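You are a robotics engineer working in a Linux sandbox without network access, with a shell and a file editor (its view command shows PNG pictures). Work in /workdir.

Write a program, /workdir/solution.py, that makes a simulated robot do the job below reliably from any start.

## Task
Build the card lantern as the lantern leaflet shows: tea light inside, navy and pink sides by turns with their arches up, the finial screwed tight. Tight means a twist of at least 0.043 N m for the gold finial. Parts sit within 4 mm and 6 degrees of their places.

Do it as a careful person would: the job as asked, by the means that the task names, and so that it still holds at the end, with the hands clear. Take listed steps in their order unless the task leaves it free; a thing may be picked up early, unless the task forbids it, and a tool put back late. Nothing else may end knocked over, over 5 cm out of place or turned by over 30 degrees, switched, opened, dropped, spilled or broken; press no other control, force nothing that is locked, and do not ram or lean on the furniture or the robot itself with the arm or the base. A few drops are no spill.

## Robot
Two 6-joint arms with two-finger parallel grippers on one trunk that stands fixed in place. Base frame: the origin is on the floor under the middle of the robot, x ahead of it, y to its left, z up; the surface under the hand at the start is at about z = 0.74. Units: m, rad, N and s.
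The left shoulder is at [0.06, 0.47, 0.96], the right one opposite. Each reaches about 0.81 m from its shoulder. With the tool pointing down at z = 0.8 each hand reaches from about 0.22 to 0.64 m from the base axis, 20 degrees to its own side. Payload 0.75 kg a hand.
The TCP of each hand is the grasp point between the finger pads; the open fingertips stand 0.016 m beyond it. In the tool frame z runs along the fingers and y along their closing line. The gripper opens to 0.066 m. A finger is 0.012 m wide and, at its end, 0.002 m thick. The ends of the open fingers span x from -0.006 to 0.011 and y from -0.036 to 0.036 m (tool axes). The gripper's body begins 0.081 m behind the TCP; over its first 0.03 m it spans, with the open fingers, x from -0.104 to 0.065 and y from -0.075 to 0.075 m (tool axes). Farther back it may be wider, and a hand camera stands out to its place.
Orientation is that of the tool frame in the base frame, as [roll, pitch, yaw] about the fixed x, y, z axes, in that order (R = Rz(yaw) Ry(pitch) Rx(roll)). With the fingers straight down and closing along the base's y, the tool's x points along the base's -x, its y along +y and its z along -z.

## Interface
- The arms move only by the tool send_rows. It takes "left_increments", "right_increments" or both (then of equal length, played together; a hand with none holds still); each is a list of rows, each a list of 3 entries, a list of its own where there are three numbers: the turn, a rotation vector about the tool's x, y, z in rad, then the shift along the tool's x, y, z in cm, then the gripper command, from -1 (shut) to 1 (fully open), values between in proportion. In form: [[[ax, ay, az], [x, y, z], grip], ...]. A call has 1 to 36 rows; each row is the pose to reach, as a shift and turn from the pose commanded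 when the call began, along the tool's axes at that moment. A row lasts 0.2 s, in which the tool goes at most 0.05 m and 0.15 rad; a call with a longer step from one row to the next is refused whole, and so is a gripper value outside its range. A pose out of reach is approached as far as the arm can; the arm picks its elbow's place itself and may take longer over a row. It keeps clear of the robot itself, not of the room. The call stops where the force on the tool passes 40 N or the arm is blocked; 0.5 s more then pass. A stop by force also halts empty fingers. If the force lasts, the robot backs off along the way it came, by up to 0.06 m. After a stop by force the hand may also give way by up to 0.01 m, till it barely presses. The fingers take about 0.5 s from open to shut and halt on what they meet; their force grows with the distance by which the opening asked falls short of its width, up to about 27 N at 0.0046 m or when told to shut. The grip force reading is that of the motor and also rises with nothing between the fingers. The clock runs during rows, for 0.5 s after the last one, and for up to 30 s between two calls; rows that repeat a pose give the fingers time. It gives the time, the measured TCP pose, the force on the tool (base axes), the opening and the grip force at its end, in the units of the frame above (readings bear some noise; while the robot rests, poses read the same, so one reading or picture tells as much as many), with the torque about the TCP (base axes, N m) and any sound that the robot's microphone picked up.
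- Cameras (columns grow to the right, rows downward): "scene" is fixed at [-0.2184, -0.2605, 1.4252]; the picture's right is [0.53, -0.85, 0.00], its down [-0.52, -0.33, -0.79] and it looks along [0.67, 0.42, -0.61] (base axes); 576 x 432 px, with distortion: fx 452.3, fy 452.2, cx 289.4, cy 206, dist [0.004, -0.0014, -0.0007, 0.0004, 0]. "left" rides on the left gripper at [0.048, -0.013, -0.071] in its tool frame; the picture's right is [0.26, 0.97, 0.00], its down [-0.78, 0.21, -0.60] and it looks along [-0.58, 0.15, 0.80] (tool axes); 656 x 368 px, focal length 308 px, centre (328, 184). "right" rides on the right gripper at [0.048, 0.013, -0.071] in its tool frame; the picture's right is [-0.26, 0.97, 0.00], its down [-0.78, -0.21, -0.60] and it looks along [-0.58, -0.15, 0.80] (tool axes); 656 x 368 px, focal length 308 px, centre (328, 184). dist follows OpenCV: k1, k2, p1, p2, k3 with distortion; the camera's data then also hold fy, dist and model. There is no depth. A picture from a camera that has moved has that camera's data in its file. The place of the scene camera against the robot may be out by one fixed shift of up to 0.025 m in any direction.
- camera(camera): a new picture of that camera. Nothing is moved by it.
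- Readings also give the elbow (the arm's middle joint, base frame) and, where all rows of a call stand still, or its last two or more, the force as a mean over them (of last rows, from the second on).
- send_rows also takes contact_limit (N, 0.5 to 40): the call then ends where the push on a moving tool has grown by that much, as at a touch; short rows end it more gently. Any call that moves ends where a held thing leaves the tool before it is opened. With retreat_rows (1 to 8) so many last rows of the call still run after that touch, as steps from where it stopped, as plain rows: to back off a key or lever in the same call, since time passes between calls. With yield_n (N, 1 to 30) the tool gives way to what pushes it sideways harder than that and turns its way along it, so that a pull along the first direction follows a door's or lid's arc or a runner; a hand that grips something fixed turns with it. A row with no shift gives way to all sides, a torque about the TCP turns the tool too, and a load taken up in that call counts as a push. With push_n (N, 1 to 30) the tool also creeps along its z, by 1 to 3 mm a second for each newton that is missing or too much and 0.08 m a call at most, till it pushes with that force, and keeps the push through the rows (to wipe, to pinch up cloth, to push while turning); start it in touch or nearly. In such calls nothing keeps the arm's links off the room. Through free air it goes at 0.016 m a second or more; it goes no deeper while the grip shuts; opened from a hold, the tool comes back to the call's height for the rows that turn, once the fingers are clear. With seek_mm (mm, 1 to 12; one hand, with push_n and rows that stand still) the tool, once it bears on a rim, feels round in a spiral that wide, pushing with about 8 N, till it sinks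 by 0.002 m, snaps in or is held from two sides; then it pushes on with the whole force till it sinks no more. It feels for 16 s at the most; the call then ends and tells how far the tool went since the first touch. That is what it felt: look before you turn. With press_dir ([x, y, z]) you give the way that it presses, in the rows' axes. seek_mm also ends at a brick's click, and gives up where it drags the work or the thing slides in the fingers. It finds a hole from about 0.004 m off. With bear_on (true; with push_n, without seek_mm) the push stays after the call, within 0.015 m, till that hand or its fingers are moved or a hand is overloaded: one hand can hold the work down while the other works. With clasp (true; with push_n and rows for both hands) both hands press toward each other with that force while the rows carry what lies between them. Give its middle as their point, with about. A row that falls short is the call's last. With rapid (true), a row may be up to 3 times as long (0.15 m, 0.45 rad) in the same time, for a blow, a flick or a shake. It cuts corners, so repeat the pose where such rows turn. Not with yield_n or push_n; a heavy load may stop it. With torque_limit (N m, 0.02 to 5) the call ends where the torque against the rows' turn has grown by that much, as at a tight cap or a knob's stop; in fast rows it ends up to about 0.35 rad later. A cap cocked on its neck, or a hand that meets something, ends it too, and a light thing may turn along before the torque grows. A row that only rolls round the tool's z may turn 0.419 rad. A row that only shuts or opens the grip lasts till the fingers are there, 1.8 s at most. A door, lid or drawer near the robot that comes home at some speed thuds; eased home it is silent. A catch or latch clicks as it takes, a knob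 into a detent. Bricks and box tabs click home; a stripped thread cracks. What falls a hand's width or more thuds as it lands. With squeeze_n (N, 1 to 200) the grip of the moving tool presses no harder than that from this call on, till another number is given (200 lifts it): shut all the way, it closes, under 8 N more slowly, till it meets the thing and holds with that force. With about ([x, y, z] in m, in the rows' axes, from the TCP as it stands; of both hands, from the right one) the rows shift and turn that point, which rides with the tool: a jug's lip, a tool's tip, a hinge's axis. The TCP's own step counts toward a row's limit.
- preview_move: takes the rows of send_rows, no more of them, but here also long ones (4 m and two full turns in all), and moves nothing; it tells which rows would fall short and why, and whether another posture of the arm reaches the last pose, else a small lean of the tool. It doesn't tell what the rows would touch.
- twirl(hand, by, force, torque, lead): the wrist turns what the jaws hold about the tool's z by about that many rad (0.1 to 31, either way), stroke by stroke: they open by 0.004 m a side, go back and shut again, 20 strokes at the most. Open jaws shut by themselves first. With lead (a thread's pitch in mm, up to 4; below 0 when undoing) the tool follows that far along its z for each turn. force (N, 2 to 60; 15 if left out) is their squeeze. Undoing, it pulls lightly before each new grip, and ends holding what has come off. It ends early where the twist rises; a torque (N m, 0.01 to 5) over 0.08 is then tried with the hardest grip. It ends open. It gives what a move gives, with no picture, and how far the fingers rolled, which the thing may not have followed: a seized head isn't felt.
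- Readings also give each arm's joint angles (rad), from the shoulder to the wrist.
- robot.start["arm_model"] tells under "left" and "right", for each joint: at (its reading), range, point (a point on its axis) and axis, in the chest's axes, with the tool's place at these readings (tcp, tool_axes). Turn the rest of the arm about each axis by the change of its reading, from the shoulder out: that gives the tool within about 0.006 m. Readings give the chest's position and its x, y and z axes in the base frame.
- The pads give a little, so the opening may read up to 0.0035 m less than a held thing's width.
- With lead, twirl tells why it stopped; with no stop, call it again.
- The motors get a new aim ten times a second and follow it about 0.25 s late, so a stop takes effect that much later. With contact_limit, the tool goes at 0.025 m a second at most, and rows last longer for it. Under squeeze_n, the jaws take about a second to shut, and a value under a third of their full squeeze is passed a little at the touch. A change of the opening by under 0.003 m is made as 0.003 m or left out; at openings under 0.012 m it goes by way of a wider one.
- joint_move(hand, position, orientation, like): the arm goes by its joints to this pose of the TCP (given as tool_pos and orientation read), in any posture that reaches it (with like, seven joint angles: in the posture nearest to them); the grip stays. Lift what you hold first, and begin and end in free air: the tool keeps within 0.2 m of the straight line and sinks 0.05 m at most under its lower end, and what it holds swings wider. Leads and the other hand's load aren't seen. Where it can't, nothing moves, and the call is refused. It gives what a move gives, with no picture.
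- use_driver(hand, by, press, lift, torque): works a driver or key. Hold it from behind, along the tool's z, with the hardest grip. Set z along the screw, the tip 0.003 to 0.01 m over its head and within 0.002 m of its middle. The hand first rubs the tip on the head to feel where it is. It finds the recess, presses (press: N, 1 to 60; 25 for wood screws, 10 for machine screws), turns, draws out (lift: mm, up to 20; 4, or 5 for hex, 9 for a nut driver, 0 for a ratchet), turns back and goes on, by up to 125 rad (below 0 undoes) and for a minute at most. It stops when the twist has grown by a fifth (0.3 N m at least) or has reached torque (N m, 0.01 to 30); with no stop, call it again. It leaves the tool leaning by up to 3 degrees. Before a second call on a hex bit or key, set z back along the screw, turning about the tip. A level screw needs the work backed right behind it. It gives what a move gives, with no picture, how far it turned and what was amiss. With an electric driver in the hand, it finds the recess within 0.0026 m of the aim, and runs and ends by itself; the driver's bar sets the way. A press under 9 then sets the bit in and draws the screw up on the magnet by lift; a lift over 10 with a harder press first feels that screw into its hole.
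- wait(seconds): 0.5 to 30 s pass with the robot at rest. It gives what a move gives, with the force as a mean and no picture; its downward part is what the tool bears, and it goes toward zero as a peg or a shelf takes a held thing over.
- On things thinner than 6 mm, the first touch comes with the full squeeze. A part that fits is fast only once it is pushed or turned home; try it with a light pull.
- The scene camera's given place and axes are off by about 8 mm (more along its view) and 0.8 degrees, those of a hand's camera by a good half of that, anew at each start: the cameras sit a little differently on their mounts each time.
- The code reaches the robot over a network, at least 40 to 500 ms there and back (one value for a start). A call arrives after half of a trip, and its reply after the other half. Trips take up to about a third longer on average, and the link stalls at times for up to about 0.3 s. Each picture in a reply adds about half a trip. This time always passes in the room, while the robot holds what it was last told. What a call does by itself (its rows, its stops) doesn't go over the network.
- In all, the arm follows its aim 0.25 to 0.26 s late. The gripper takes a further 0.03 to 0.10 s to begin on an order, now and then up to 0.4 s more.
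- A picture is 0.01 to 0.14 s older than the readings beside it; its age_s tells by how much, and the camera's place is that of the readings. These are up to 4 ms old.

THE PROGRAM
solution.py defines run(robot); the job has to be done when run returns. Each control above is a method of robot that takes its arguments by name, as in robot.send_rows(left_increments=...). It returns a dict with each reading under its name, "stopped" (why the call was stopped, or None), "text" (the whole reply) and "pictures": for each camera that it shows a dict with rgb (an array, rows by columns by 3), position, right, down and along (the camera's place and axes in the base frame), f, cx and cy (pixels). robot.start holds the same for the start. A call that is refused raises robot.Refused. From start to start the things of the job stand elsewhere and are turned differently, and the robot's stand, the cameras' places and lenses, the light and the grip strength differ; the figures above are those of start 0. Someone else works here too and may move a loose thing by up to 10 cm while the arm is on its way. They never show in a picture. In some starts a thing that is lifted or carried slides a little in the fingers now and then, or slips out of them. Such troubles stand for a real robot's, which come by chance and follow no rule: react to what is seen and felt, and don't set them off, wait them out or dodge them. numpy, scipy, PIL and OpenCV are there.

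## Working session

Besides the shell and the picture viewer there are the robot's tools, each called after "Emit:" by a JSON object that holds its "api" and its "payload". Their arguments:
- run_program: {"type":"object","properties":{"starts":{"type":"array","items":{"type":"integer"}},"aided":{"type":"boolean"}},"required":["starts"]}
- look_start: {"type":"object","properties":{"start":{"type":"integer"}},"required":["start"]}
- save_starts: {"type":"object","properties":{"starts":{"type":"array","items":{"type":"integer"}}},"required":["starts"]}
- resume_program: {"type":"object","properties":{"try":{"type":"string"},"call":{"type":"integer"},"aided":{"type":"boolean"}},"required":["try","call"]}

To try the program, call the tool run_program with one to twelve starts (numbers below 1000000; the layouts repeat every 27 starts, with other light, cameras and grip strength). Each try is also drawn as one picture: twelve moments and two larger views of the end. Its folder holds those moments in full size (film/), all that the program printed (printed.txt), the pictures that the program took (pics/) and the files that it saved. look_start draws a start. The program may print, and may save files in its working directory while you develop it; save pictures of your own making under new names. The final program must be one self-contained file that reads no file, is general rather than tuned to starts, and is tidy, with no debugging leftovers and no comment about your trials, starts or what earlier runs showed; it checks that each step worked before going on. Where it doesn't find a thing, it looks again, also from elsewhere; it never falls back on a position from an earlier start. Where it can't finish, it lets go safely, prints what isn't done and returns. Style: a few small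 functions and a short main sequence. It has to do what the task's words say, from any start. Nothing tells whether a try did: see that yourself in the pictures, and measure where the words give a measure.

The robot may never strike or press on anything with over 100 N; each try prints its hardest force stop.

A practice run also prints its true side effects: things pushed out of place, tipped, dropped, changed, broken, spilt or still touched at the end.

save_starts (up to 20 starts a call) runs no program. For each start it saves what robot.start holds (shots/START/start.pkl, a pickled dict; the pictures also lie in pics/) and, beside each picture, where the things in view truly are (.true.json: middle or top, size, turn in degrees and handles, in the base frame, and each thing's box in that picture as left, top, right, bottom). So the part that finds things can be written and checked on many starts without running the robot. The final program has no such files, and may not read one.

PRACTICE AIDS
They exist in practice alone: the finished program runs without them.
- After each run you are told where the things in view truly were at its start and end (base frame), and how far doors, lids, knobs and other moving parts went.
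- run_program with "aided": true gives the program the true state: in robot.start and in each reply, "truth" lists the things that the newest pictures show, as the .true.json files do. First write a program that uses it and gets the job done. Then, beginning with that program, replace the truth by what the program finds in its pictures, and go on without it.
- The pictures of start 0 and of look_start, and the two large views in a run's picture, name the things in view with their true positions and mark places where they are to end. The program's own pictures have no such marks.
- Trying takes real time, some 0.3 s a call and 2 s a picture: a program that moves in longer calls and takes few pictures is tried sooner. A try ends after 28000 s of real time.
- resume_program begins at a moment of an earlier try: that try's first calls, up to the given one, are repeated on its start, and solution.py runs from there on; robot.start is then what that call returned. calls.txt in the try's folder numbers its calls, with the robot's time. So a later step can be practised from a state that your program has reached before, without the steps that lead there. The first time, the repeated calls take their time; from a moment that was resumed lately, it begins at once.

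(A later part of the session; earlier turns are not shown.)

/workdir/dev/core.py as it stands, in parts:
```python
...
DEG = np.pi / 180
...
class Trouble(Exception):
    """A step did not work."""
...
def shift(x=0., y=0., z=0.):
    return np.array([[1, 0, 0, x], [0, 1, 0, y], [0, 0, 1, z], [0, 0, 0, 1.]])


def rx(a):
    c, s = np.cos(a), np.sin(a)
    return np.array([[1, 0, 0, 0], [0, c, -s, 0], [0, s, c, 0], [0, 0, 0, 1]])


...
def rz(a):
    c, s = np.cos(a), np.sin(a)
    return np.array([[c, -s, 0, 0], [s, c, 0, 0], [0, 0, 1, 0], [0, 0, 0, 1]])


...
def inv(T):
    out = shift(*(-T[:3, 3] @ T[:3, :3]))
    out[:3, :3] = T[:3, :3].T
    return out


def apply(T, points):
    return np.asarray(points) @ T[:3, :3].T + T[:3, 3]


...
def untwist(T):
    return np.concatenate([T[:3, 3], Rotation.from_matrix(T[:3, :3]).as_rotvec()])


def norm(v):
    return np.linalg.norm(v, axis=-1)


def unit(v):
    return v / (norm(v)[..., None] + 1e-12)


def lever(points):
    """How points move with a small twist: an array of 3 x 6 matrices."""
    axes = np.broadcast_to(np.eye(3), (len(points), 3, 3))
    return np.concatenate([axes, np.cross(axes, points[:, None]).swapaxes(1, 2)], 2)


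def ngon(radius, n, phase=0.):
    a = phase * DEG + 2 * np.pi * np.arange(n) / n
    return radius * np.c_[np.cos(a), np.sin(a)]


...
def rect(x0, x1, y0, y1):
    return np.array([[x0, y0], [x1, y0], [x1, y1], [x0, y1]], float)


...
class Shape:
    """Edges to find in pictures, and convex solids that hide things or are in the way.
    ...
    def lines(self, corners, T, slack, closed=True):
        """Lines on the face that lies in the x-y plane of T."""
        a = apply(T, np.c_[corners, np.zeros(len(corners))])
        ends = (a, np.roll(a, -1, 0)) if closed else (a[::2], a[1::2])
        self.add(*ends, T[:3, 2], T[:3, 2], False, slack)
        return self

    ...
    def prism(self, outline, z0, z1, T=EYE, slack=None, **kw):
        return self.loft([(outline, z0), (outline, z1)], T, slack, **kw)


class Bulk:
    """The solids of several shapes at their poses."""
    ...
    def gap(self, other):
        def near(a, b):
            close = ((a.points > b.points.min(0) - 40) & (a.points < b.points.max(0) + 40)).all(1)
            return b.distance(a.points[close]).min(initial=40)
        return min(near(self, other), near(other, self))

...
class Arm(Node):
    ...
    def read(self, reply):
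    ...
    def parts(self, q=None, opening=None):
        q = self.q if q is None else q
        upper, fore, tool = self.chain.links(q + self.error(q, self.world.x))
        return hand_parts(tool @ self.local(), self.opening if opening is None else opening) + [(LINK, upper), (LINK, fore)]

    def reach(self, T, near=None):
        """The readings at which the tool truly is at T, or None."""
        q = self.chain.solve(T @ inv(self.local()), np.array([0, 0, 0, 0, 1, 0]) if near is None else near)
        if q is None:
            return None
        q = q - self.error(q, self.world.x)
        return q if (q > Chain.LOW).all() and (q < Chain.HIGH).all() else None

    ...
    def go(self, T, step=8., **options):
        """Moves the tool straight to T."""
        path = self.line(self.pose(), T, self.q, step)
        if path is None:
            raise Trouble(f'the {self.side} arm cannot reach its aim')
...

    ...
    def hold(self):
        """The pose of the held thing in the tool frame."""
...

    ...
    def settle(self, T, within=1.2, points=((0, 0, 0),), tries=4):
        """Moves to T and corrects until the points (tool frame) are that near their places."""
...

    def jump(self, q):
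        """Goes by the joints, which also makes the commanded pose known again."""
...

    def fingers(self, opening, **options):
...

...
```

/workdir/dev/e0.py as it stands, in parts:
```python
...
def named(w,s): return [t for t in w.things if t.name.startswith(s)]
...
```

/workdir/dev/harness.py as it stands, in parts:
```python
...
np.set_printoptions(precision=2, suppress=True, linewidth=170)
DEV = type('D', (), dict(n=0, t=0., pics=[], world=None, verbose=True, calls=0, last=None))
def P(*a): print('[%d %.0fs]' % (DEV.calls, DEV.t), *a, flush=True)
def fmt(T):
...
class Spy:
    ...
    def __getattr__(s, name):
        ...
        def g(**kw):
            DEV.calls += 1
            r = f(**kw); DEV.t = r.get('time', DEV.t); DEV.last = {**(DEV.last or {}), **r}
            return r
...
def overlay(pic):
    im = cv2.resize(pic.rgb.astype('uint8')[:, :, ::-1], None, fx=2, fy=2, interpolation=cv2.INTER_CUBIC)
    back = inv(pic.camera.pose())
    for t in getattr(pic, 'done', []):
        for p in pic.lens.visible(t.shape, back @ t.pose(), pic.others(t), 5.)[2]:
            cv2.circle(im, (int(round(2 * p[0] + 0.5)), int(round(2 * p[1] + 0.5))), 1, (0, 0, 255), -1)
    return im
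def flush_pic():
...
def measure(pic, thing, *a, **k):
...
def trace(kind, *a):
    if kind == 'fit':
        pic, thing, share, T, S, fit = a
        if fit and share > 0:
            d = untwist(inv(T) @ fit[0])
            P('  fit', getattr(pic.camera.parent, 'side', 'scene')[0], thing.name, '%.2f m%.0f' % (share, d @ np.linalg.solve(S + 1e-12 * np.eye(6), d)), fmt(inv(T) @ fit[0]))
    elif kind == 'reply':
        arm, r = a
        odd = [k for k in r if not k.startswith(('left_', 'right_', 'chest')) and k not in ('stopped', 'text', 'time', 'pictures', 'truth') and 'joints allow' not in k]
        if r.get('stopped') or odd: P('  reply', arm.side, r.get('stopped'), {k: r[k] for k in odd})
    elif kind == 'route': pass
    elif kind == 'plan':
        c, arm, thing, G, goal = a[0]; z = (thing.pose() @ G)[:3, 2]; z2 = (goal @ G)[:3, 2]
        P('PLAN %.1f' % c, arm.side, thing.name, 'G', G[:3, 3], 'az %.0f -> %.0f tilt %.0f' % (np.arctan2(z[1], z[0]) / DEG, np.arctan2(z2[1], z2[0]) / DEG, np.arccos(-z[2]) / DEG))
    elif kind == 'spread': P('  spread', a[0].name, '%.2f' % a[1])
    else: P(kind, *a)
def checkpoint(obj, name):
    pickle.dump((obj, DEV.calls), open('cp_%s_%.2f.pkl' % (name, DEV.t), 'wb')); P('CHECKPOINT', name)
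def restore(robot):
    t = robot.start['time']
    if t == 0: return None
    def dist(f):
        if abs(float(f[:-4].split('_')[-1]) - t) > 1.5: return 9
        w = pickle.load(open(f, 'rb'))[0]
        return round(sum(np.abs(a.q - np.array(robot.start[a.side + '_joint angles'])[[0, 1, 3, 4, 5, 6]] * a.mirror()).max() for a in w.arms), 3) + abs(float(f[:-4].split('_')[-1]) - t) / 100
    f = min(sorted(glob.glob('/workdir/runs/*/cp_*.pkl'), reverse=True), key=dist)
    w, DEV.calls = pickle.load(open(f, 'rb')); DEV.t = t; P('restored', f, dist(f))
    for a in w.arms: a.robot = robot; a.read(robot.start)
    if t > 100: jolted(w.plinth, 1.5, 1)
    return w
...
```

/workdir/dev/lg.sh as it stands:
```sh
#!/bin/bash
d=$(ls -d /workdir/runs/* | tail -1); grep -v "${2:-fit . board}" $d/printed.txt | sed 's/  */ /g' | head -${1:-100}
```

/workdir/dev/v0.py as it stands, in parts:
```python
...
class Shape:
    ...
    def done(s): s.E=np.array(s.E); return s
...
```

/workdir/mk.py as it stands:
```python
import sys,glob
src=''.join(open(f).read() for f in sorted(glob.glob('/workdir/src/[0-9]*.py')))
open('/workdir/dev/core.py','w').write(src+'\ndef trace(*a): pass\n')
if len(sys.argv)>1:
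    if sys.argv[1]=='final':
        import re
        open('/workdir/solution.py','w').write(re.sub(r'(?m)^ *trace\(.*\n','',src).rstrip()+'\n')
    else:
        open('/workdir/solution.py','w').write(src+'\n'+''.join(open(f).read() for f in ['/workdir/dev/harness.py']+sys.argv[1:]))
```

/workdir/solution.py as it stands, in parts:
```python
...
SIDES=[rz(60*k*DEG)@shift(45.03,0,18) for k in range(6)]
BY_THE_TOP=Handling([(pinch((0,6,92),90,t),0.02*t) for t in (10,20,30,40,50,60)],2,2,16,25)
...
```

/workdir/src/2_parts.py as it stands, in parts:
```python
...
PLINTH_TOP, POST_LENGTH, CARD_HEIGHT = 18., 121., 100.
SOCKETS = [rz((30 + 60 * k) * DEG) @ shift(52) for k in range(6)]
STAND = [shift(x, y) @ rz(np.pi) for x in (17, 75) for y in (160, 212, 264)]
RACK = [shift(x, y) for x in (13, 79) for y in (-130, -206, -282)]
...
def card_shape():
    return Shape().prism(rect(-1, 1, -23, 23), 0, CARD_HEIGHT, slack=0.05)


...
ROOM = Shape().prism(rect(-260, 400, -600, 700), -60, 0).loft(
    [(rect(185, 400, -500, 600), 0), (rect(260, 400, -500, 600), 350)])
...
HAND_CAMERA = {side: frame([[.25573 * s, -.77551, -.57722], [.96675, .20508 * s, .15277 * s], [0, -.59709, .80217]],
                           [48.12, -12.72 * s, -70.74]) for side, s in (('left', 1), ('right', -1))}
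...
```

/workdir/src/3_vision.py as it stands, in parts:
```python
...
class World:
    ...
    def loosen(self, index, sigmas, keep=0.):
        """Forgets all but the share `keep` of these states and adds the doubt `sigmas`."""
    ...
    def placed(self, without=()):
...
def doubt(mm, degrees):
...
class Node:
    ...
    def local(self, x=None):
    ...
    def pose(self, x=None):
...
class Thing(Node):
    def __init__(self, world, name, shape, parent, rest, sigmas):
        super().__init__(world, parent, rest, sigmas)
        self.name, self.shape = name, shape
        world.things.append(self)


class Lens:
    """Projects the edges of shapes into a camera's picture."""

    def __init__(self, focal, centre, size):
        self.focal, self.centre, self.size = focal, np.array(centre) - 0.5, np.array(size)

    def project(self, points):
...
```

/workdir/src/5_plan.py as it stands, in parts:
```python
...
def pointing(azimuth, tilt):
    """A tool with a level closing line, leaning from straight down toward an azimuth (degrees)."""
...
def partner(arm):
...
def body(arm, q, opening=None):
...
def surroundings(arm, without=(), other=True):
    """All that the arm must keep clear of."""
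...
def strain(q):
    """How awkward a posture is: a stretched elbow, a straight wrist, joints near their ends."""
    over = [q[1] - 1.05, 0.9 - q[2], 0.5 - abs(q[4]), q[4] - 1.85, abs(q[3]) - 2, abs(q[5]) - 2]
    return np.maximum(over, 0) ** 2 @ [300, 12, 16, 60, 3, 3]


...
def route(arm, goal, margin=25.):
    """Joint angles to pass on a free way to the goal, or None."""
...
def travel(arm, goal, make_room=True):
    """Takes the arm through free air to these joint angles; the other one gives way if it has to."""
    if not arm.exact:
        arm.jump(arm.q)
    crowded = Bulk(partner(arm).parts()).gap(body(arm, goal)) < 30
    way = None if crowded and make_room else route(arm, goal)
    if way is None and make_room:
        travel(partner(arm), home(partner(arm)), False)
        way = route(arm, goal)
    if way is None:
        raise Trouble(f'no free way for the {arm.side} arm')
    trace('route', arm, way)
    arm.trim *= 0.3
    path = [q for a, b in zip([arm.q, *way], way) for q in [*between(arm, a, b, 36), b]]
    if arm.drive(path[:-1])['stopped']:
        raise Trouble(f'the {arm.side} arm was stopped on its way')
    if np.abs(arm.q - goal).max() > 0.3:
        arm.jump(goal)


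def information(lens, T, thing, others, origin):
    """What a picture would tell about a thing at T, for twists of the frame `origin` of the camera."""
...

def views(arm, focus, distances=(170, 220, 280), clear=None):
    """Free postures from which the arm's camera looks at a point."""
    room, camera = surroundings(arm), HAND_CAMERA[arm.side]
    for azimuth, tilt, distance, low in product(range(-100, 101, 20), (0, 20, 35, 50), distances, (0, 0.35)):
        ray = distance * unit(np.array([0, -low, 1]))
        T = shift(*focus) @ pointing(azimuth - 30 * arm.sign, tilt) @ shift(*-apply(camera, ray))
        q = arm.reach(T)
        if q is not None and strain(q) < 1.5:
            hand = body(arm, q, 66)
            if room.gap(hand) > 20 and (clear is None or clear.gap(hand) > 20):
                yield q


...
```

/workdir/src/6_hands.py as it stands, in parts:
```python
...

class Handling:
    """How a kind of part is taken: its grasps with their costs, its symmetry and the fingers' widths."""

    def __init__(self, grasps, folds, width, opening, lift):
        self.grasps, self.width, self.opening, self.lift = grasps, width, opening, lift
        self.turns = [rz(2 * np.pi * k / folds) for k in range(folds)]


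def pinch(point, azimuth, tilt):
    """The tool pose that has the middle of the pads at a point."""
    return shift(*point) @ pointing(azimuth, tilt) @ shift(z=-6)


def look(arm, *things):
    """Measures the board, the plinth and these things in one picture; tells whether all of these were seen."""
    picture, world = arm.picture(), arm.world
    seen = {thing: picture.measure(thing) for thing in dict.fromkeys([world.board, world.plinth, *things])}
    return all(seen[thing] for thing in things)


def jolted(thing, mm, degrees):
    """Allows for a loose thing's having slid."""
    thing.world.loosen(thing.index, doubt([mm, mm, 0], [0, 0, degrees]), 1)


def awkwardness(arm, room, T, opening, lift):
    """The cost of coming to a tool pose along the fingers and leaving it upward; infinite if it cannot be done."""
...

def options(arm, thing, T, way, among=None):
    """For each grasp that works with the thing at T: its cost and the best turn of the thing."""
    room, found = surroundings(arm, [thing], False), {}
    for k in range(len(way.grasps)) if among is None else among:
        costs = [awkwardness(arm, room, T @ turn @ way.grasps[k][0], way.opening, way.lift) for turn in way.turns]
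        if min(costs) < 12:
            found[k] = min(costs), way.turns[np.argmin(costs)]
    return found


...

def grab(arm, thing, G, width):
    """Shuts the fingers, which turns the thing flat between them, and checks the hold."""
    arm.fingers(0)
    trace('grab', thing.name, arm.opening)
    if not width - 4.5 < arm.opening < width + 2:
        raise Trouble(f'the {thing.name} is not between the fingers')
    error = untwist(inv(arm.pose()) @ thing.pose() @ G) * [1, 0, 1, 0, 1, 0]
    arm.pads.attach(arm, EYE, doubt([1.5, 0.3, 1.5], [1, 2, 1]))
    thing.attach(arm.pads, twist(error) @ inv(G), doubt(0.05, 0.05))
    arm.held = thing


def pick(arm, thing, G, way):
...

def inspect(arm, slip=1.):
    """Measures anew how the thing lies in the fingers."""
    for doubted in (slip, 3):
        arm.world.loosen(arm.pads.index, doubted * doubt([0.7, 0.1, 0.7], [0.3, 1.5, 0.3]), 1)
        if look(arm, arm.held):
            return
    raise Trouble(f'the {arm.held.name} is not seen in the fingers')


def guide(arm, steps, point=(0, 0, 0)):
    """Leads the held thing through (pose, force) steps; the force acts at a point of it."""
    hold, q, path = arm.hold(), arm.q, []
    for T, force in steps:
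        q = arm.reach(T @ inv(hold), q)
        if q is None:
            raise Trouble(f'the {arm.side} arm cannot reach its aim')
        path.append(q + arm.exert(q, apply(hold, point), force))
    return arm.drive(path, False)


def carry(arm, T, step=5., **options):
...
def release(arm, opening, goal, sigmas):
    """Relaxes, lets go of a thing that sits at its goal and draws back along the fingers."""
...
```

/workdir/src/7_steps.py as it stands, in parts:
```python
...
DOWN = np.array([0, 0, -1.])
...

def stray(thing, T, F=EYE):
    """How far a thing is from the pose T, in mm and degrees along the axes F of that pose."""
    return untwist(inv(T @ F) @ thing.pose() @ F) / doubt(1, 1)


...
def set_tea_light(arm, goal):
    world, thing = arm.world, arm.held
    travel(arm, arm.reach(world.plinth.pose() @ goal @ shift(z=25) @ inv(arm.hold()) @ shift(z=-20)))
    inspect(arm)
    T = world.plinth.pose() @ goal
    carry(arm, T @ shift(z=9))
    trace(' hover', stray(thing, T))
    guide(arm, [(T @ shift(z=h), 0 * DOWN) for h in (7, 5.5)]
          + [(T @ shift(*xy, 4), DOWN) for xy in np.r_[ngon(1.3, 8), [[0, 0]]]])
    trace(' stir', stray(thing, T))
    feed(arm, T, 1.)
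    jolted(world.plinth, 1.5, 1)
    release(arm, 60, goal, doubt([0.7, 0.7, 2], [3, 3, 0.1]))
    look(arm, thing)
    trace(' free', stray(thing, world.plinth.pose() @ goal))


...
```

View /workdir/dev/a.png

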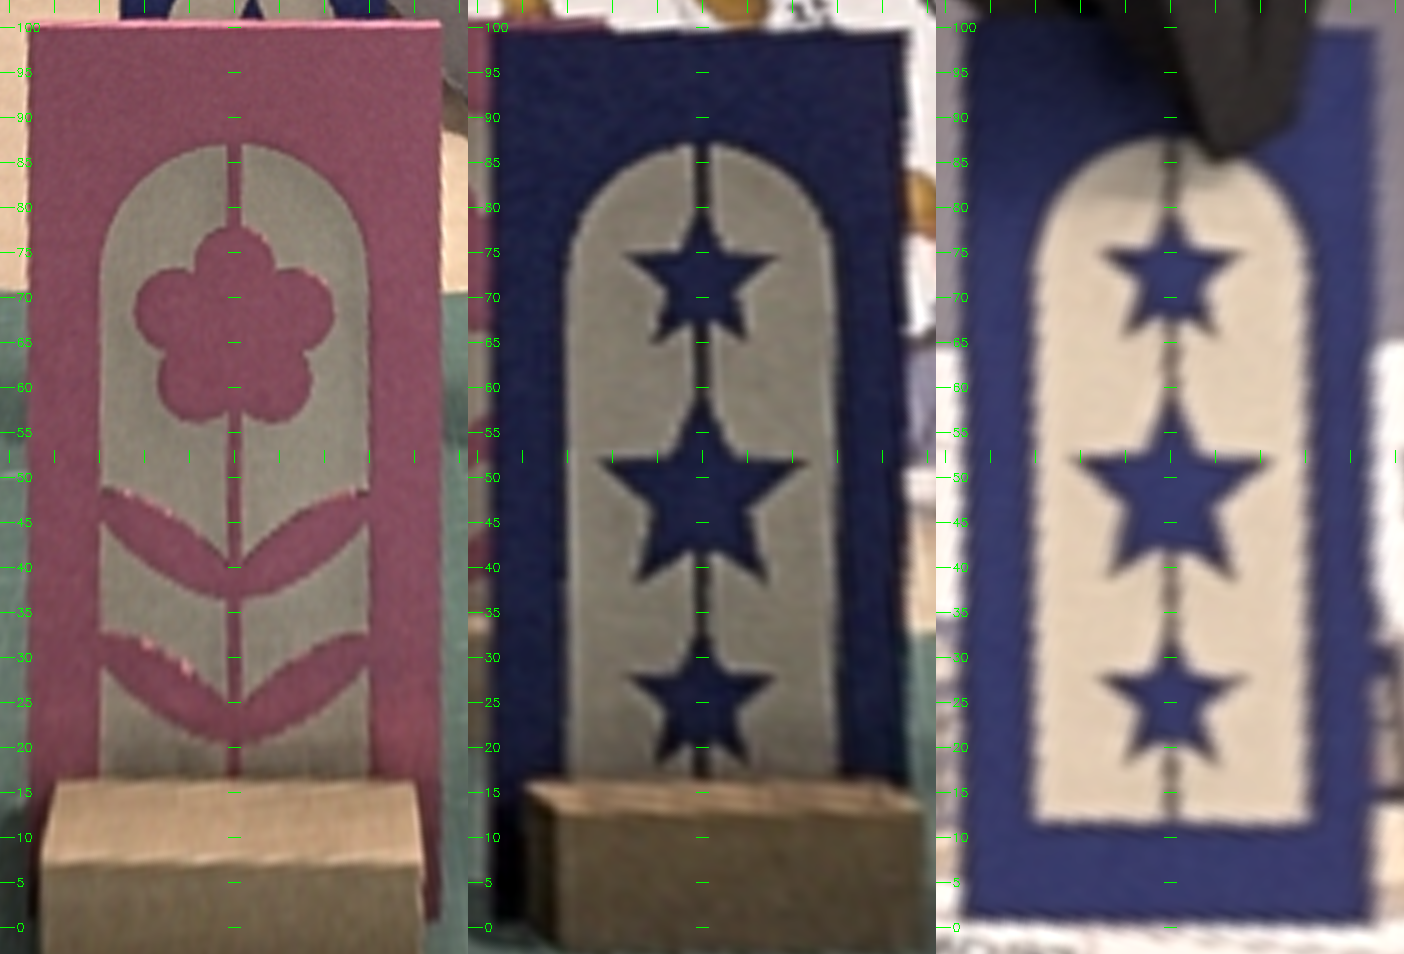

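```bash
cd /workdir && python - <<'EOF'
import re
def sub(f,a,b):
    s=open(f).read(); assert s.count(a)==1,(f,a,s.count(a)); open(f,'w').write(s.replace(a,b))
sub('src/2_parts.py',"""    return Shape().prism(rect(-1, 1, -23, 23), 0, CARD_HEIGHT, slack=0.05)
""","""    s = Shape().prism(rect(-1, 1, -23, 23), 0, CARD_HEIGHT, slack=0.05)
    s.edges[:, 12] = True
    window = np.r_[[[-15, 11], [15, 11]], ngon(15, 16)[:9] + [0, 72]]
    for face in (90, 270):
        s.lines(window, rz(face * DEG) @ rx(90 * DEG) @ shift(z=0.8), 0.15)
    return s
""")
sub('src/2_parts.py',"STAND = [","SIDES = [rz(60 * k * DEG) @ shift(45.03, 0, PLINTH_TOP) for k in range(6)]\nSTAND = [")
sub('src/3_vision.py',"""        self.name, self.shape = name, shape
        world.things.append(self)
""","""        self.name, self.shape = name, shape
        world.things.append(self)

    def turn(self, R):
        \"\"\"Turns the thing's frame by one of its symmetries.\"\"\"
        world, A = self.world, np.kron(np.eye(2), R[:3, :3].T)
        self.rest, world.x[self.index] = self.rest @ R, A @ world.x[self.index]
        world.P[self.index] = A @ world.P[self.index]
        world.P[:, self.index] = world.P[:, self.index] @ A.T
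""")
s=open('src/5_plan.py').read()
s=s[:s.index('def views(')]+'''def views(arm, focus, clear):
    """Free postures from which the arm's camera looks at a point."""
    room, camera = surroundings(arm), HAND_CAMERA[arm.side]
    for azimuth, tilt, distance, low in product(range(-100, 101, 20), (0, 20, 35, 50), (170, 230, 310), (0, 0.35)):
        ray = distance * unit(np.array([0, -low, 1]))
        T = shift(*focus) @ pointing(azimuth - 30 * arm.sign, tilt) @ shift(*-apply(camera, ray))
        q = arm.reach(T)
        if q is not None and strain(q) < 1.5:
            hand = body(arm, q, 66)
            if room.gap(hand) > 20 and (clear is None or clear.gap(hand) > 20):
                yield q


def station(arm, things, clear=None, elsewhere=False):
    """Takes the open hand to where its camera tells most about these things against the plinth."""
    world, lens = arm.world, Lens(308, (328, 184), (656, 368))
    points = [apply(t.pose(), t.shape.points) for t in things]
    focus, prior = np.mean([p.mean(0) for p in points], 0), np.diag(doubt(2, 2) ** -2)
    rest = {t: world.placed([t]) + partner(arm).parts() for t in [world.plinth, *things]}

    def outlook(q):
        back, own = inv(arm.pose(q=q) @ arm.camera.local()), arm.parts(q, 66)
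        S = {t: np.linalg.inv(prior + information(lens, back @ t.pose(), t, Bulk([(s, back @ T) for s, T in near + own]),
                                                  back @ shift(*focus))) for t, near in rest.items()}
        spread = sum(np.sqrt(np.einsum('nij,jk,nik->', L, S[t] + 0.3 * S[world.plinth], L) / len(L))
                     for t, p in zip(things, points) for L in [lever(p[::5] - focus)])
        return spread * (1 + 0.1 * norm(q - arm.q) + 0.1 * strain(q))

    if arm.grip < 1:
        arm.fingers(66)
    for q in sorted((q for q in views(arm, focus, clear) if not elsewhere or norm(q - arm.q) > 0.5), key=outlook):
        if route(arm, q):
            trace('station', arm.side, q, outlook(q))
            return travel(arm, q, False)
'''
open('src/5_plan.py','w').write(s)

s=open('src/6_hands.py').read()
a=s.index('class Handling'); b=s.index('def pinch')
s=s[:a]+'''class Handling:
    """How a kind of part is handled.

    It has grasps with their costs, a symmetry, the fingers' width on it and round it, the height by which it is
    lifted from its rest, the heights between which it is led to its place, and the pairs of grasps for a handover.
    """

    def __init__(self, grasps, folds, width, opening, lift, heights=(0, 30), swaps=()):
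        self.grasps, self.width, self.opening, self.lift = grasps, width, opening, lift
        self.turns, self.heights, self.swaps = [rz(2 * np.pi * k / folds) for k in range(folds)], heights, swaps


'''+s[b:]
a=s.index('def options'); b=s.index('def grab')
s=s[:a]+'''def options(arm, thing, T, way, lift):
    """For each grasp that works with the thing at T: its cost and the best turn of the thing."""
    room, found = surroundings(arm, [thing], False), {}
    for k, (G, extra) in enumerate(way.grasps):
        costs = [awkwardness(arm, room, T @ turn @ G, way.opening, lift) for turn in way.turns]
        if min(costs) < 12:
            found[k] = min(costs) + extra, way.turns[np.argmin(costs)]
    return found


def choose(world, things, goal, way):
    """The cheapest plan for a goal on the plinth: the thing, and (arm, grasp, turn) at its rest and at the goal."""
    low, high = way.heights
    ends = [(arm, k, *found) for arm in world.arms for k, found in
            options(arm, things[0], world.plinth.pose() @ goal @ shift(z=low), way, high - low).items()]
    plans = [(cost + more + 2 * (arm is not last), thing, (arm, way.grasps[k][0], turn), (last, way.grasps[j][0], end))
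             for arm, thing in product(world.arms, things)
             for k, (cost, turn) in options(arm, thing, thing.pose(), way, way.lift).items()
             for last, j, more, end in ends if (j == k if arm is last else (k, j) in way.swaps)]
    if not plans:
        raise Trouble(f'no way to take the {things[0].name}')
    trace('plan', min(plans, key=lambda p: p[0]), goal)
    return min(plans, key=lambda p: p[0])[1:]


'''+s[b:]
a=s.index('def inspect')
s=s[:a]+'''def hand_over(giver, G, way):
    """Passes the held thing to the other hand, which takes it from the opposite side."""
    world, thing, taker = giver.world, giver.held, partner(giver)
    room = Bulk(world.placed([thing]) + [(ROOM, world.board.pose())])

    def cost(T):
        postures = [(giver, giver.reach(T @ inv(giver.hold()) @ shift(z=-z))) for z in (0, 50)] + [
            (taker, taker.reach(T @ rz(np.pi) @ G @ shift(z=-z))) for z in (0, 50)]
        if any(q is None for _, q in postures):
            return np.inf
        return sum(strain(q) + 0.1 * norm(q[3:]) + max(30 - room.gap(body(arm, q)), 0) for arm, q in postures)

    places = [shift(x, y, z) @ rz((yaw + 90 + 90 * giver.sign) * DEG)
              for x, y, z, yaw in product((330, 370, 410), (-50, 0, 50), (880, 930), (-15, 0, 15))]
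    travel(giver, giver.reach(min(places, key=cost) @ inv(giver.hold())))
    inspect(giver, taker)
    thing.turn(rz(np.pi))
    taker.fingers(way.opening + 6)
    travel(taker, taker.reach(thing.pose() @ G @ shift(z=-50)), False)
    taker.go(thing.pose() @ G, 5)
    taker.settle(thing.pose() @ G, 1.2)
    grab(taker, thing, G, way.width)
    giver.held = None
    giver.fingers(way.opening + 6)
    giver.go(giver.pose() @ shift(z=-50), 6)


def fetch(world, things, goal, way):
    """Takes one of these things into the hand that is to set it; gives that arm and the goal turned to suit."""
    thing, (arm, G, turn), (last, last_grasp, last_turn) = choose(world, things, goal, way)
    thing.turn(turn)
    pick(arm, thing, G, way)
    if last is not arm:
        hand_over(arm, last_grasp, way)
    return last, goal @ last_turn


'''+s[a:]
a=s.index('def inspect'); b=s.index('def guide')
s=s[:a]+'''def inspect(arm, eye, also=(), clear=None):
    """Measures anew how the thing lies in the fingers, with the hand's own camera or the other one."""
    for again, slip in enumerate((1, 3, 3)):
        if eye is not arm:
            station(eye, [arm.held, *also], clear, again)
        arm.world.loosen(arm.pads.index, slip * doubt([0.7, 0.1, 0.7], [0.3, 1.5, 0.3]), 1)
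        if look(eye, arm.held, also=also):
            return
    raise Trouble(f'the {arm.held.name} is not seen in the fingers')


'''+s[b:]
a=s.index('def look'); b=s.index('def jolted')
s=s[:a]+'''def look(arm, thing=None, also=()):
    """Measures the board, the plinth, a thing and others in one picture; tells whether that thing was seen."""
    picture, world = arm.picture(), arm.world
    return {t: picture.measure(t) for t in dict.fromkeys([world.board, world.plinth, thing, *also]) if t}.get(thing)


'''+s[b:]
open('src/6_hands.py','w').write(s)
s=open('src/7_steps.py').read().replace('inspect(arm)','inspect(arm, arm)')
s=s.replace('''

def stray(''','''BY_THE_TOP = Handling([(pinch((0, y, 92), 90, tilt), 0.01 * tilt + (y < 0)) for y in (6, -15) for tilt in range(20, 71, 10)],
                      2, 2, 14, 25, (30, 120), [(k, j) for k, j in product(range(6, 12), repeat=2) if k + j > 16])


def stray(''',1)
open('src/7_steps.py','w').write(s)
sub('dev/harness.py',"""        c, arm, thing, G, goal = a[0]; z = (thing.pose() @ G)[:3, 2]; z2 = (goal @ G)[:3, 2]
        P('PLAN %.1f' % c, arm.side, thing.name, 'G', G[:3, 3], 'az %.0f -> %.0f tilt %.0f' % (np.arctan2(z[1], z[0]) / DEG, np.arctan2(z2[1], z2[0]) / DEG, np.arccos(-z[2]) / DEG))
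""","""        c, thing, (a1, G1, t1), (a2, G2, t2) = a[0]
        d = lambda T: 'az %.0f tilt %.0f' % (np.arctan2(T[1, 2], T[0, 2]) / DEG, np.arccos(-T[2, 2]) / DEG)
        P('PLAN %.1f' % c, thing.name, a1.side, G1[:3, 3].round(), d(thing.pose() @ t1 @ G1), '->', a2.side, G2[:3, 3].round(), d(a[1] @ t2 @ G2))
""")
sub('dev/harness.py',"    if t > 100: jolted","""    for th in w.things: th.shape = globals()[{'tea': 'TEA_LIGHT'}.get(th.name, th.name.rstrip('012345').upper())]
    w.posts = named(w, 'post'); w.cards = named(w, 'card'); w.ring, w.roof, w.tea, w.finial = [named(w, n)[0] for n in ('ring', 'roof', 'tea', 'finial')]
    if t > 100: jolted""")
EOF
cat > dev/e5.py <<'EOF'
def set_card(arm,goal):
    w,card,eye=arm.world,arm.held,partner(arm)
    A,B=[min(w.posts,key=lambda p:norm(p.local()[:3,3]-apply(goal,[0,y,0]))) for y in(26,-26)]
    side=lambda:w.plinth.pose()@goal
    def at(n,e,h,psi): return side()@shift(n,e,h)@rz(psi*DEG)@shift(0,-23,0)
    def groove(p,h):
        T=inv(side())@p.pose(); c=apply(T,[0,0,h+14]); return c[:2]-[0,5.5*np.sign(c[1])]
    def shaken():
        for p in (A,B): w.loosen(p.index,doubt([.2,.2,0],[1.3,1.3,1]),1)
        jolted(w.plinth,.5,.3)
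    def watch(tag):
        shaken()
        w.loosen(arm.pads.index, doubt([0.2, 0.05, 0.2], [0.2, .5, 0.2]), 1)
        look(eye,card,(A,B)); show(tag)
    def show(tag):
        T=inv(side())@card.pose()
        a,b=apply(T,[[0,23,0],[0,-23,0]])
        P(tag,'A',a,'gA',groove(A,a[2]),'B',b,'gB',groove(B,b[2]),'rot',untwist(T)[3:]/DEG,'pl',untwist(w.plinth.local())[[0,1,5]]/[1,1,DEG])
    s=1 if goal[:2,0]@goal[:2,3]>0 else -1
    P('outward',s)
    Y=22*s
    travel(arm,arm.reach(at(0,16,122,Y)@inv(arm.hold())))
    clear=Bulk([part for h in(120,70,30) for part in arm.parts(arm.reach(at(0,23,h,0)@inv(arm.hold())))]+arm.parts())
    shaken()
    inspect(arm,eye,(A,B),clear); show('hover')
    Z=0*DOWN
    n0=groove(A,95)[0]
    carry(arm,at(n0-s,min(16,groove(A,107)[1]-4),95,Y),3); watch('low')
    guide(arm,[(at(n0-s,e,95,Y),Z) for e in np.arange(17,26.1,1)]+[(at(n0+n*s,26,95,Y),Z) for n in np.arange(-.5,2.1,.5)]); watch('sweep')
    guide(arm,[(at(n0+2*s*y/Y,27.5,95,y),Z) for y in np.linspace(Y,0,12)]); watch('shut')
    guide(arm,[(at(n0*(1-f),27.5-4.5*f,95,0),Z) for f in np.linspace(0,1,6)]); watch('back')
    for h0 in (95,73,52):
        guide(arm,[(at(0,23,h0-22*f,3*np.sin(2*np.pi*f)),Z) for f in np.linspace(0,1,17)]); watch('down')
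        if stray(card,side())[2]>h0-14: P('STUCK'); return
    release(arm,14,goal,doubt([.3,.5,12],[1,1,1]))
    shaken(); look(eye,card,(A,B)); show('free')
def run(robot):
    robot=Spy(robot); w=restore(robot)
    try:
        L,R=w.arms; L.robot=R.robot=robot
        for k in(5,3,1,0,2,4)[sum(c.parent is w.plinth for c in w.cards):]:
            arm,goal=fetch(w,[c for c in w.cards[1-k%2::2] if c.parent is w.board],SIDES[k],BY_THE_TOP)
            checkpoint(w,'held')
            set_card(arm,goal)
            if arm.held: break
            checkpoint(w,'card')
    finally: flush_pic()
EOF
python mk.py dev/e0.py dev/e5.py
```

```text
(no output)
```

Emit:
{"api": "resume_program", "payload": {"try": "026_start0", "call": 142}}

```text
start 0: the program crashed; ended at 576 s after 102 calls; force stops 0; side effects: ln side5 is still touched; picture: runs/028_start0/film.png
truly, at the start (base frame, m): grooved post middle [0.518, 0.171, 0.81], turned -60.0 degrees; grooved post middle [0.518, 0.223, 0.81], turned -60.0 degrees; grooved post middle [0.518, 0.275, 0.81], turned -60.0 degrees; grooved post middle [0.576, 0.171, 0.81], turned -60.0 degrees; grooved post middle [0.576, 0.223, 0.81], turned -60.0 degrees; grooved post middle [0.576, 0.275, 0.81], turned -60.0 degrees; navy star side middle [0.514, -0.12, 0.8], turned -90.0 degrees; pink flower side middle [0.514, -0.196, 0.8], turned -90.0 degrees; navy star side middle [0.514, -0.272, 0.8], turned -90.0 degrees; pink flower side middle [0.58, -0.12, 0.8], turned -90.0 degrees; navy star side middle [0.58, -0.196, 0.8], turned -90.0 degrees; pink flower side middle [0.58, -0.272, 0.8], turned -90.0 degrees; battery tea light middle [0.365, 0.052, 0.768], turned -90.0 degrees; crown ring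 middle [0.385, 0.215, 0.762], turned -90.0 degrees; lantern roof middle [0.347, -0.183, 0.78], turned 177.0 degrees; gold finial middle [0.394, -0.042, 0.761], turned 132.0 degrees
truly, at the end (base frame, m): grooved post middle [0.55, -0.014, 0.814], turned -151.0 degrees; grooved post middle [0.461, -0.011, 0.814], turned -151.0 degrees; grooved post middle [0.504, -0.038, 0.814], turned -91.0 degrees; grooved post middle [0.507, 0.066, 0.814], turned -152.0 degrees; grooved post middle [0.459, 0.039, 0.814], turned 30.0 degrees; grooved post middle [0.55, 0.039, 0.814], turned -91.0 degrees; navy star side middle [0.527, -0.027, 0.818], turned -151.0 degrees; pink flower side middle [0.513, -0.196, 0.8], turned -90.0 degrees; navy star side middle [0.46, 0.014, 0.818], turned -92.0 degrees; pink flower side middle [0.579, -0.12, 0.8], turned -90.0 degrees; navy star side middle [0.528, 0.051, 0.818], turned -32.0 degrees; pink flower side middle [0.581, -0.27, 0.829], turned -90.0 degrees; crown ring middle [0.385, 0.215, 0.762], turned -90.0 degrees; lantern roof middle [0.347, -0.183, 0.78], turned 177.0 degrees; gold finial middle [0.394, -0.042, 0.761], turned 132.0 degrees; lantern plinth middle [0.505, 0.013, 0.759], turned -91.0 degrees
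-0.  ][0.   0.   0.01]
[234 556s]   fit r plinth 0.81 m1 [-0.07  0.02  0.06][ 0.   -0.02 -0.14]
[234 556s]   fit r card4 0.66 m1 [-0.12 -0.1  -0.18][-0.13  0.11  0.08]
[234 556s]   fit r post5 0.81 m0 [-0.04 -0.05  0.02][0.14 0.23 0.45]
[234 556s]   fit r post3 0.91 m4 [-0.11  0.25 -0.01][ 0.59 -2.24  0.23]
[234 556s] down A [ 0.33 22.78 30.11] gA [ 0.55 20.85] B [  0.34 -23.22  30.22] gB [  0.39 -20.63] rot [-0.13  0.    0.01] pl [ 2.43  3.55 -1.17]
[238 560s]   fit r board 0.89 m1 [-0.04 -0.08 -0.06][-0.02  0.01 -0.  ]
[238 560s]   fit r plinth 0.87 m1 [ 0.29 -0.36  0.04][-0.01 -0.    0.01]
[238 560s]   fit r card4 0.83 m2 [-0.2   0.34  1.28][-0.46  1.07 -0.36]
[238 560s]   fit r post5 0.85 m1 [ 0.19  0.02 -0.01][ 0.85  0.43 -0.48]
[238 560s]   fit r post3 0.93 m1 [0.08 0.1  0.03][ 0.9   0.22 -0.43]
[238 560s] free A [-0.07 23.34  1.08] gA [-0.1  20.32] B [ -0.35 -22.66   1.46] gB [ -0.09 -20.26] rot [-0.47  1.07 -0.35] pl [ 2.73  3.24 -1.15]
[238 560s] CHECKPOINT card
[238 560s] PLAN 1.6 card5 right [-0.  0. 94.] az 89 tilt 70 -> right [-0.  0. 94.] az 90 tilt 70
[241 569s]   fit r board 0.84 m1 [-0.94  0.06  0.58][0.08 0.02 0.12]
[241 569s]   fit r plinth 0.83 m2 [0.21 0.25 0.29][0.01 0.19 0.06]
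[241 569s]   fit r card5 0.76 m2 [ 0.73  0.97 -0.17][-0.   -0.94 -0.28]
[243 573s] grab card5 0.5
[244 576s] CHECKPOINT held
[244 576s] outward 1
Traceback (most recent call last):
  File "solution.py", line 1236, in run
    set_card(arm,goal)
    ~~~~~~~~^^^^^^^^^^
  File "solution.py", line 1214, in set_card
    travel(arm,arm.reach(at(0,16,122,Y)@inv(arm.hold())))
    ~~~~~~^^^^^^^^^^^^^^^^^^^^^^^^^^^^^^^^^^^^^^^^^^^^^^^
  File "solution.py", line 789, in travel
    way = None if crowded and make_room else route(arm, goal)
                                             ~~~~~^^^^^^^^^^^
  File "solution.py", line 769, in route
    if free(arm.q, goal):
       ~~~~^^^^^^^^^^^^^
  File "solution.py", line 751, in free
    for q in sorted(between(arm, a, b, 14), key=lambda _: RNG.random()):
                    ~~~~~~~^^^^^^^^^^^^^^^
  File "solution.py", line 741, in between
    count = int(np.abs(b - a) @ [550, 550, 450, 200, 250, 100] / step / 1.5) + 1
                       ~~^~~
TypeError: unsupported operand type(s) for -: 'NoneType' and 'float'
```

```bash
cd /workdir; dev/lg.sh 200 "  fit"
```

```text
[142 346s] restored /workdir/runs/026_start0/cp_post2_346.20.pkl 0.006
[142 346s] PLAN 0.8 card0 right [-0. 2. 97.] az 88 tilt 40 -> right [-0. 2. 97.] az 30 tilt 40
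[147 358s] grab card0 0.5
[148 360s] CHECKPOINT held
[148 360s] outward 1
[150 367s] station left [-0.5 0.63 1.29 -0.68 1. 1.34] 5.101901679524733
[152 378s] hover A [ -0.73 19.04 122.23] gA [-0.03 20.21] B [ 17.13 -23.35 122.02] gB [ 0.36 -20.72] rot [ 0.36 -0.44 22.85] pl [ 2.09 2.92 -1.19]
[154 381s] low A [-1.67 17.81 96.38] gA [ 0. 20.28] B [ 15.33 -24.93 95.88] gB [ 0.54 -20.72] rot [ 0.62 0.15 21.68] pl [ 2.19 2.77 -1.08]
[156 386s] sweep A [ 1.81 24.34 94.47] gA [-0.3 22.64] B [ 19.08 -18.3 94.66] gB [ 0.09 -20.48] rot [-0.29 0.28 22.05] pl [ 1.9 2.96 -1.24]
[158 389s] shut A [ 0.08 25.97 91.94] gA [ 0.3 22.97] B [ 0.22 -20.03 92.19] gB [ 0.52 -20.49] rot [-0.31 0.05 0.18] pl [ 1.75 2.86 -1.35]
[160 392s] back A [ 0.33 22.15 95.9 ] gA [-0.5 20.3] B [ 0.13 -23.85 95.93] gB [ -0.2 -20.81] rot [-0.04 -0.1 -0.25] pl [ 1.79 2.97 -1.26]
[162 396s] down A [ 0.48 23.7 74.81] gA [ 0.1 20.72] B [ 0.45 -22.3 74.79] gB [ -0.57 -19.99] rot [ 0.02 -0.13 -0.05] pl [ 1.91 3.04 -1.21]
[164 401s] down A [-0.3 23.58 51.92] gA [-0.28 20.5 ] B [ -0.21 -22.42 51.77] gB [ -0.41 -20.39] rot [ 0.19 -0.3 0.11] pl [ 2.37 2.92 -1.15]
[166 406s] down A [ 0.86 24.11 31.76] gA [-0.02 21.16] B [ 1.12 -21.89 31.84] gB [ 0.48 -20.36] rot [-0.1 -0.26 0.32] pl [ 2.19 2.92 -1.23]
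[170 411s] free A [ 0.48 23.15 -0.03] gA [-0.06 20.28] B [ -0.22 -22.84 0.03] gB [ -0.08 -20.13] rot [-0.08 -0.04 -0.87] pl [ 2.42 3.11 -1.13]
[170 411s] CHECKPOINT card
[170 411s] PLAN 0.8 card2 right [-0. 2. 97.] az 88 tilt 40 -> right [-0. 2. 97.] az 90 tilt 40
[176 426s] grab card2 0.5
[177 428s] CHECKPOINT held
[177 428s] outward -1
[178 437s] station left [-0.49 0.38 1.72 -0.77 0.86 1.49] 4.240758709628942
[180 441s] hover A [ 0.29 23.38 116.88] gA [ 0.13 20.04] B [-15.64 -19.65 113.65] gB [ -0.03 -20.6 ] rot [ 4.03 -0.43 -20.29] pl [ 2.57 2.91 -1.34]
[182 444s] low A [ 1.47 15.06 94.31] gA [-0.03 20.59] B [-15.97 -27.51 94.13] gB [ 0.03 -20.44] rot [ 0.25 0.13 -22.28] pl [ 2.65 3. -1.3 ]
[184 448s] sweep A [-1.43 24.4 94.41] gA [-0.64 19.26] B [-18.56 -18.29 94.48] gB [ 0.21 -21.7 ] rot [ -0.07 0.09 -21.86] pl [ 2.61 3.15 -1.33]
[186 451s] shut A [-0.41 27.1 94.51] gA [ 0.33 20.9 ] B [ -0.41 -18.9 94.48] gB [ -0.13 -20.3 ] rot [ 0.04 0.22 -0.01] pl [ 2.78 2.96 -1.32]
[188 454s] back A [-0.78 24.75 95.81] gA [-0.79 21.66] B [ -0.7 -21.24 94.92] gB [ -0.03 -22.1 ] rot [1.11 0.14 0.11] pl [ 2.78 3.1 -1.32]
[190 458s] down A [-0.16 22.9 72.81] gA [-0.27 20.65] B [ -0.09 -23.1 72.79] gB [ -0.1 -21.05] rot [0.03 0.1 0.08] pl [ 2.95 3.06 -1.29]
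[192 463s] down A [-1.57 23.57 49.7 ] gA [-0.91 20.99] B [ -1.8 -22.43 49.49] gB [ -1.38 -21.31] rot [ 0.27 0.14 -0.28] pl [ 2.67 3.11 -1.35]
[194 467s] down A [-0.06 23.24 30.25] gA [-0.16 20.66] B [ -0.32 -22.76 29.94] gB [ -0.36 -22.58] rot [ 0.39 -0.22 -0.33] pl [ 2.69 3.18 -1.32]
[198 473s] free A [ 0.3 23.11 -0.87] gA [ 0.03 20.27] B [ 0.27 -22.89 -1.26] gB [ -0.08 -20.85] rot [ 0.49 0.45 -0.04] pl [ 2.48 3.25 -1.37]
[198 473s] CHECKPOINT card
[198 473s] PLAN 5.4 card4 right [ -0. -17. 98.] az 86 tilt 20 -> left [ -0. -21. 94.] az -30 tilt 70
[203 481s] grab card4 0.5
[205 490s] station left [-1.2 0.09 2.17 1.4 0.27 -1.68] 0.7692417743948872
[214 515s] grab card4 0.5
[216 518s] CHECKPOINT held
[216 518s] outward -1
[218 525s] station right [ 0.64 0.81 0.77 0.31 1.35 -0.92] 4.321904215750343
[220 528s] hover A [ -1.36 13.9 121.95] gA [-0.37 20.16] B [-18.86 -28.64 121.96] gB [ -1.02 -20.8 ] rot [ 0.01 0.12 -22.37] pl [ 2.64 3.29 -1.27]
[222 532s] low A [ 1.63 14.75 93.38] gA [-0.04 20. ] B [-15.66 -27.87 93.27] gB [ 0.2 -20.58] rot [ 0.1 -0.26 -22.08] pl [ 3.06 3.15 -1.25]
[224 536s] sweep A [-0.79 27.42 95.06] gA [-1.07 25.24] B [-17.9 -15.28 94.93] gB [ -0.14 -20.3 ] rot [ 0.11 -0.29 -21.83] pl [ 2.94 3.19 -1.11]
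[226 540s] shut A [ 0.22 26.94 94.2 ] gA [ 0.43 24.03] B [ -0.11 -19.06 94.43] gB [ -0.2 -20. ] rot [-0.28 0.24 -0.4 ] pl [ 2.81 3.15 -1.01]
[228 542s] back A [ 1.83 23.39 96.28] gA [ 2.04 21.54] B [ 1.84 -22.61 96.33] gB [ -0.13 -22.61] rot [-0.06 -0.38 0.01] pl [ 2.47 3.38 -1.02]
[230 547s] down A [ 0.68 23.76 72.97] gA [ 0.67 23.79] B [ 0.57 -22.24 72.81] gB [ -2.3 -22.36] rot [ 0.2 0.18 -0.14] pl [ 2.49 3.42 -1.05]
[232 551s] down A [ 0.78 23.42 49.54] gA [ 1.04 21.2 ] B [ 0.64 -22.58 49.52] gB [ -1.45 -22.55] rot [ 0.02 0.17 -0.17] pl [ 2.5 3.5 -1.05]
[234 556s] down A [ 0.33 22.78 30.11] gA [ 0.55 20.85] B [ 0.34 -23.22 30.22] gB [ 0.39 -20.63] rot [-0.13 0. 0.01] pl [ 2.43 3.55 -1.17]
[238 560s] free A [-0.07 23.34 1.08] gA [-0.1 20.32] B [ -0.35 -22.66 1.46] gB [ -0.09 -20.26] rot [-0.47 1.07 -0.35] pl [ 2.73 3.24 -1.15]
[238 560s] CHECKPOINT card
[238 560s] PLAN 1.6 card5 right [-0. 0. 94.] az 89 tilt 70 -> right [-0. 0. 94.] az 90 tilt 70
[243 573s] grab card5 0.5
[244 576s] CHECKPOINT held
[244 576s] outward 1
Traceback (most recent call last):
 File "solution.py", line 1236, in run
 set_card(arm,goal)
 ~~~~~~~~^^^^^^^^^^
 File "solution.py", line 1214, in set_card
 travel(arm,arm.reach(at(0,16,122,Y)@inv(arm.hold())))
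 ~~~~~~^^^^^^^^^^^^^^^^^^^^^^^^^^^^^^^^^^^^^^^^^^^^^^^
 File "solution.py", line 789, in travel
 way = None if crowded and make_room else route(arm, goal)
 ~~~~~^^^^^^^^^^^
 File "solution.py", line 769, in route
 if free(arm.q, goal):
 ~~~~^^^^^^^^^^^^^
 File "solution.py", line 751, in free
 for q in sorted(between(arm, a, b, 14), key=lambda _: RNG.random()):
 ~~~~~~~^^^^^^^^^^^^^^^
 File "solution.py", line 741, in between
 count = int(np.abs(b - a) @ [550, 550, 450, 200, 250, 100] / step / 1.5) + 1
 ~~^~~
TypeError: unsupported operand type(s) for -: 'NoneType' and 'float'
```

```bash
cd /workdir
python - <<'EOF'
def sub(f,a,b):
    s=open(f).read(); assert s.count(a)==1,(f,a,s.count(a)); open(f,'w').write(s.replace(a,b))
sub('dev/e5.py',"""    s=1 if goal[:2,0]@goal[:2,3]>0 else -1
    P('outward',s)
""","""    o=1 if goal[:2,0]@goal[:2,3]>0 else -1
    s=min((o,-o),key=lambda s:strain(arm.reach(at(0,27,122,22*s)@inv(arm.hold())))+0.3*(s!=o))
    P('outward',o,'swing',s)
""")
sub('src/5_plan.py',"""    over = [q[1]""","""    if q is None:
        return np.inf
    over = [q[1]""")
sub('src/5_plan.py',"""    if not arm.exact:
        arm.jump(arm.q)
""","""    if goal is None:
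        raise Trouble(f'the {arm.side} arm cannot reach its aim')
    if not arm.exact:
        arm.jump(arm.q)
""")
sub('dev/harness.py',"""def P(*a): print('[%d %.0fs]' % (DEV.calls, DEV.t), *a, flush=True)""","""T0 = time.time()
def P(*a): print('[%d %.0fs]' % (DEV.calls, DEV.t), *a, flush=True)""")
sub('dev/harness.py',"P('CHECKPOINT', name)","P('CHECKPOINT', name, 'wall %.0f cpu %.0f' % (time.time() - T0, time.process_time()), {k: round(v) for k, v in DEV.spent.items()})")
sub('dev/harness.py',"            r = f(**kw); DEV.t","            t = time.time(); r = f(**kw); DEV.spent[name] = DEV.spent.get(name, 0) + time.time() - t; DEV.t")
sub('dev/harness.py',"calls=0, last=None","calls=0, last=None, spent={}")
sub('dev/harness.py',"""    im = cv2.resize(pic.rgb.astype('uint8')[:, :, ::-1], None, fx=2, fy=2, interpolation=cv2.INTER_CUBIC)
    back = inv(pic.camera.pose())
    for t in getattr(pic, 'done', []):
""","""    im = pic.drawn if hasattr(pic, 'drawn') else cv2.resize(pic.rgb.astype('uint8')[:, :, ::-1], None, fx=2, fy=2, interpolation=cv2.INTER_CUBIC)
    back = inv(pic.camera.pose())
    for t in pic.done[-1:]:
""")
EOF
python mk.py dev/e0.py dev/e5.py
```

```text
(no output)
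```

Emit:
{"api": "resume_program", "payload": {"try": "028_start0", "call": 244}}

```text
start 0: the program crashed; ended at 591 s after 7 calls; force stops 0; side effects: ln side1 is still touched; picture: runs/029_start0/film.png
truly, at the start (base frame, m): grooved post middle [0.518, 0.171, 0.81], turned -60.0 degrees; grooved post middle [0.518, 0.223, 0.81], turned -60.0 degrees; grooved post middle [0.518, 0.275, 0.81], turned -60.0 degrees; grooved post middle [0.576, 0.171, 0.81], turned -60.0 degrees; grooved post middle [0.576, 0.223, 0.81], turned -60.0 degrees; grooved post middle [0.576, 0.275, 0.81], turned -60.0 degrees; navy star side middle [0.514, -0.12, 0.8], turned -90.0 degrees; pink flower side middle [0.514, -0.196, 0.8], turned -90.0 degrees; navy star side middle [0.514, -0.272, 0.8], turned -90.0 degrees; pink flower side middle [0.58, -0.12, 0.8], turned -90.0 degrees; navy star side middle [0.58, -0.196, 0.8], turned -90.0 degrees; pink flower side middle [0.58, -0.272, 0.8], turned -90.0 degrees; battery tea light middle [0.365, 0.052, 0.768], turned -90.0 degrees; crown ring middle [0.385, 0.215, 0.762], turned -90.0 degrees; lantern roof middle [0.347, -0.183, 0.78], turned 177.0 degrees; gold finial middle [0.394, -0.042, 0.761], turned 132.0 degrees
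truly, at the end (base frame, m): grooved post middle [0.55, -0.015, 0.814], turned -151.0 degrees; grooved post middle [0.46, -0.013, 0.814], turned -151.0 degrees; grooved post middle [0.504, -0.04, 0.814], turned -91.0 degrees; grooved post middle [0.507, 0.064, 0.814], turned -151.0 degrees; grooved post middle [0.459, 0.037, 0.814], turned 29.0 degrees; grooved post middle [0.55, 0.037, 0.814], turned -91.0 degrees; navy star side middle [0.527, -0.029, 0.818], turned -151.0 degrees; pink flower side middle [0.513, -0.194, 0.827], turned -90.0 degrees; navy star side middle [0.459, 0.012, 0.818], turned -91.0 degrees; pink flower side middle [0.579, -0.12, 0.8], turned -90.0 degrees; navy star side middle [0.528, 0.05, 0.818], turned -31.0 degrees; pink flower side middle [0.529, -0.26, 0.767], turned -100.0 degrees; battery tea light middle [0.504, 0.011, 0.781], turned -131.0 degrees; crown ring middle [0.385, 0.215, 0.762], turned -90.0 degrees; lantern roof middle [0.347, -0.183, 0.78], turned 177.0 degrees; gold finial middle [0.394, -0.042, 0.761], turned 132.0 degrees
[244 575s] restored /workdir/runs/028_start0/cp_held_575.70.pkl 0.01400000000000091
[244 575s] PLAN 1.8 card1 right [-0.  0. 94.] az 90 tilt 70 -> right [-0.  0. 94.] az 90 tilt 70
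[247 579s]   fit r board 0.88 m0 [-0.08 -0.02 -0.05][-0.01  0.01  0.01]
[247 579s]   fit r plinth 0.90 m1 [-0.87 -0.89 -0.09][0.02 0.02 0.11]
[247 579s]   fit r card1 0.80 m1 [0.37 0.29 0.04][-0.   -0.87 -0.08]
[249 583s] grab card1 0.5
[250 585s] CHECKPOINT held wall 338 cpu 1 {'send_rows': 14, 'camera': 1}
[250 585s] outward 1 swing -1
Traceback (most recent call last):
  File "solution.py", line 1242, in run
    set_card(arm,goal)
    ~~~~~~~~^^^^^^^^^^
  File "solution.py", line 1220, in set_card
    travel(arm,arm.reach(at(0,16,122,Y)@inv(arm.hold())))
    ~~~~~~^^^^^^^^^^^^^^^^^^^^^^^^^^^^^^^^^^^^^^^^^^^^^^^
  File "solution.py", line 798, in travel
    raise Trouble(f'no free way for the {arm.side} arm')
lantern.Trouble: no free way for the right arm
```

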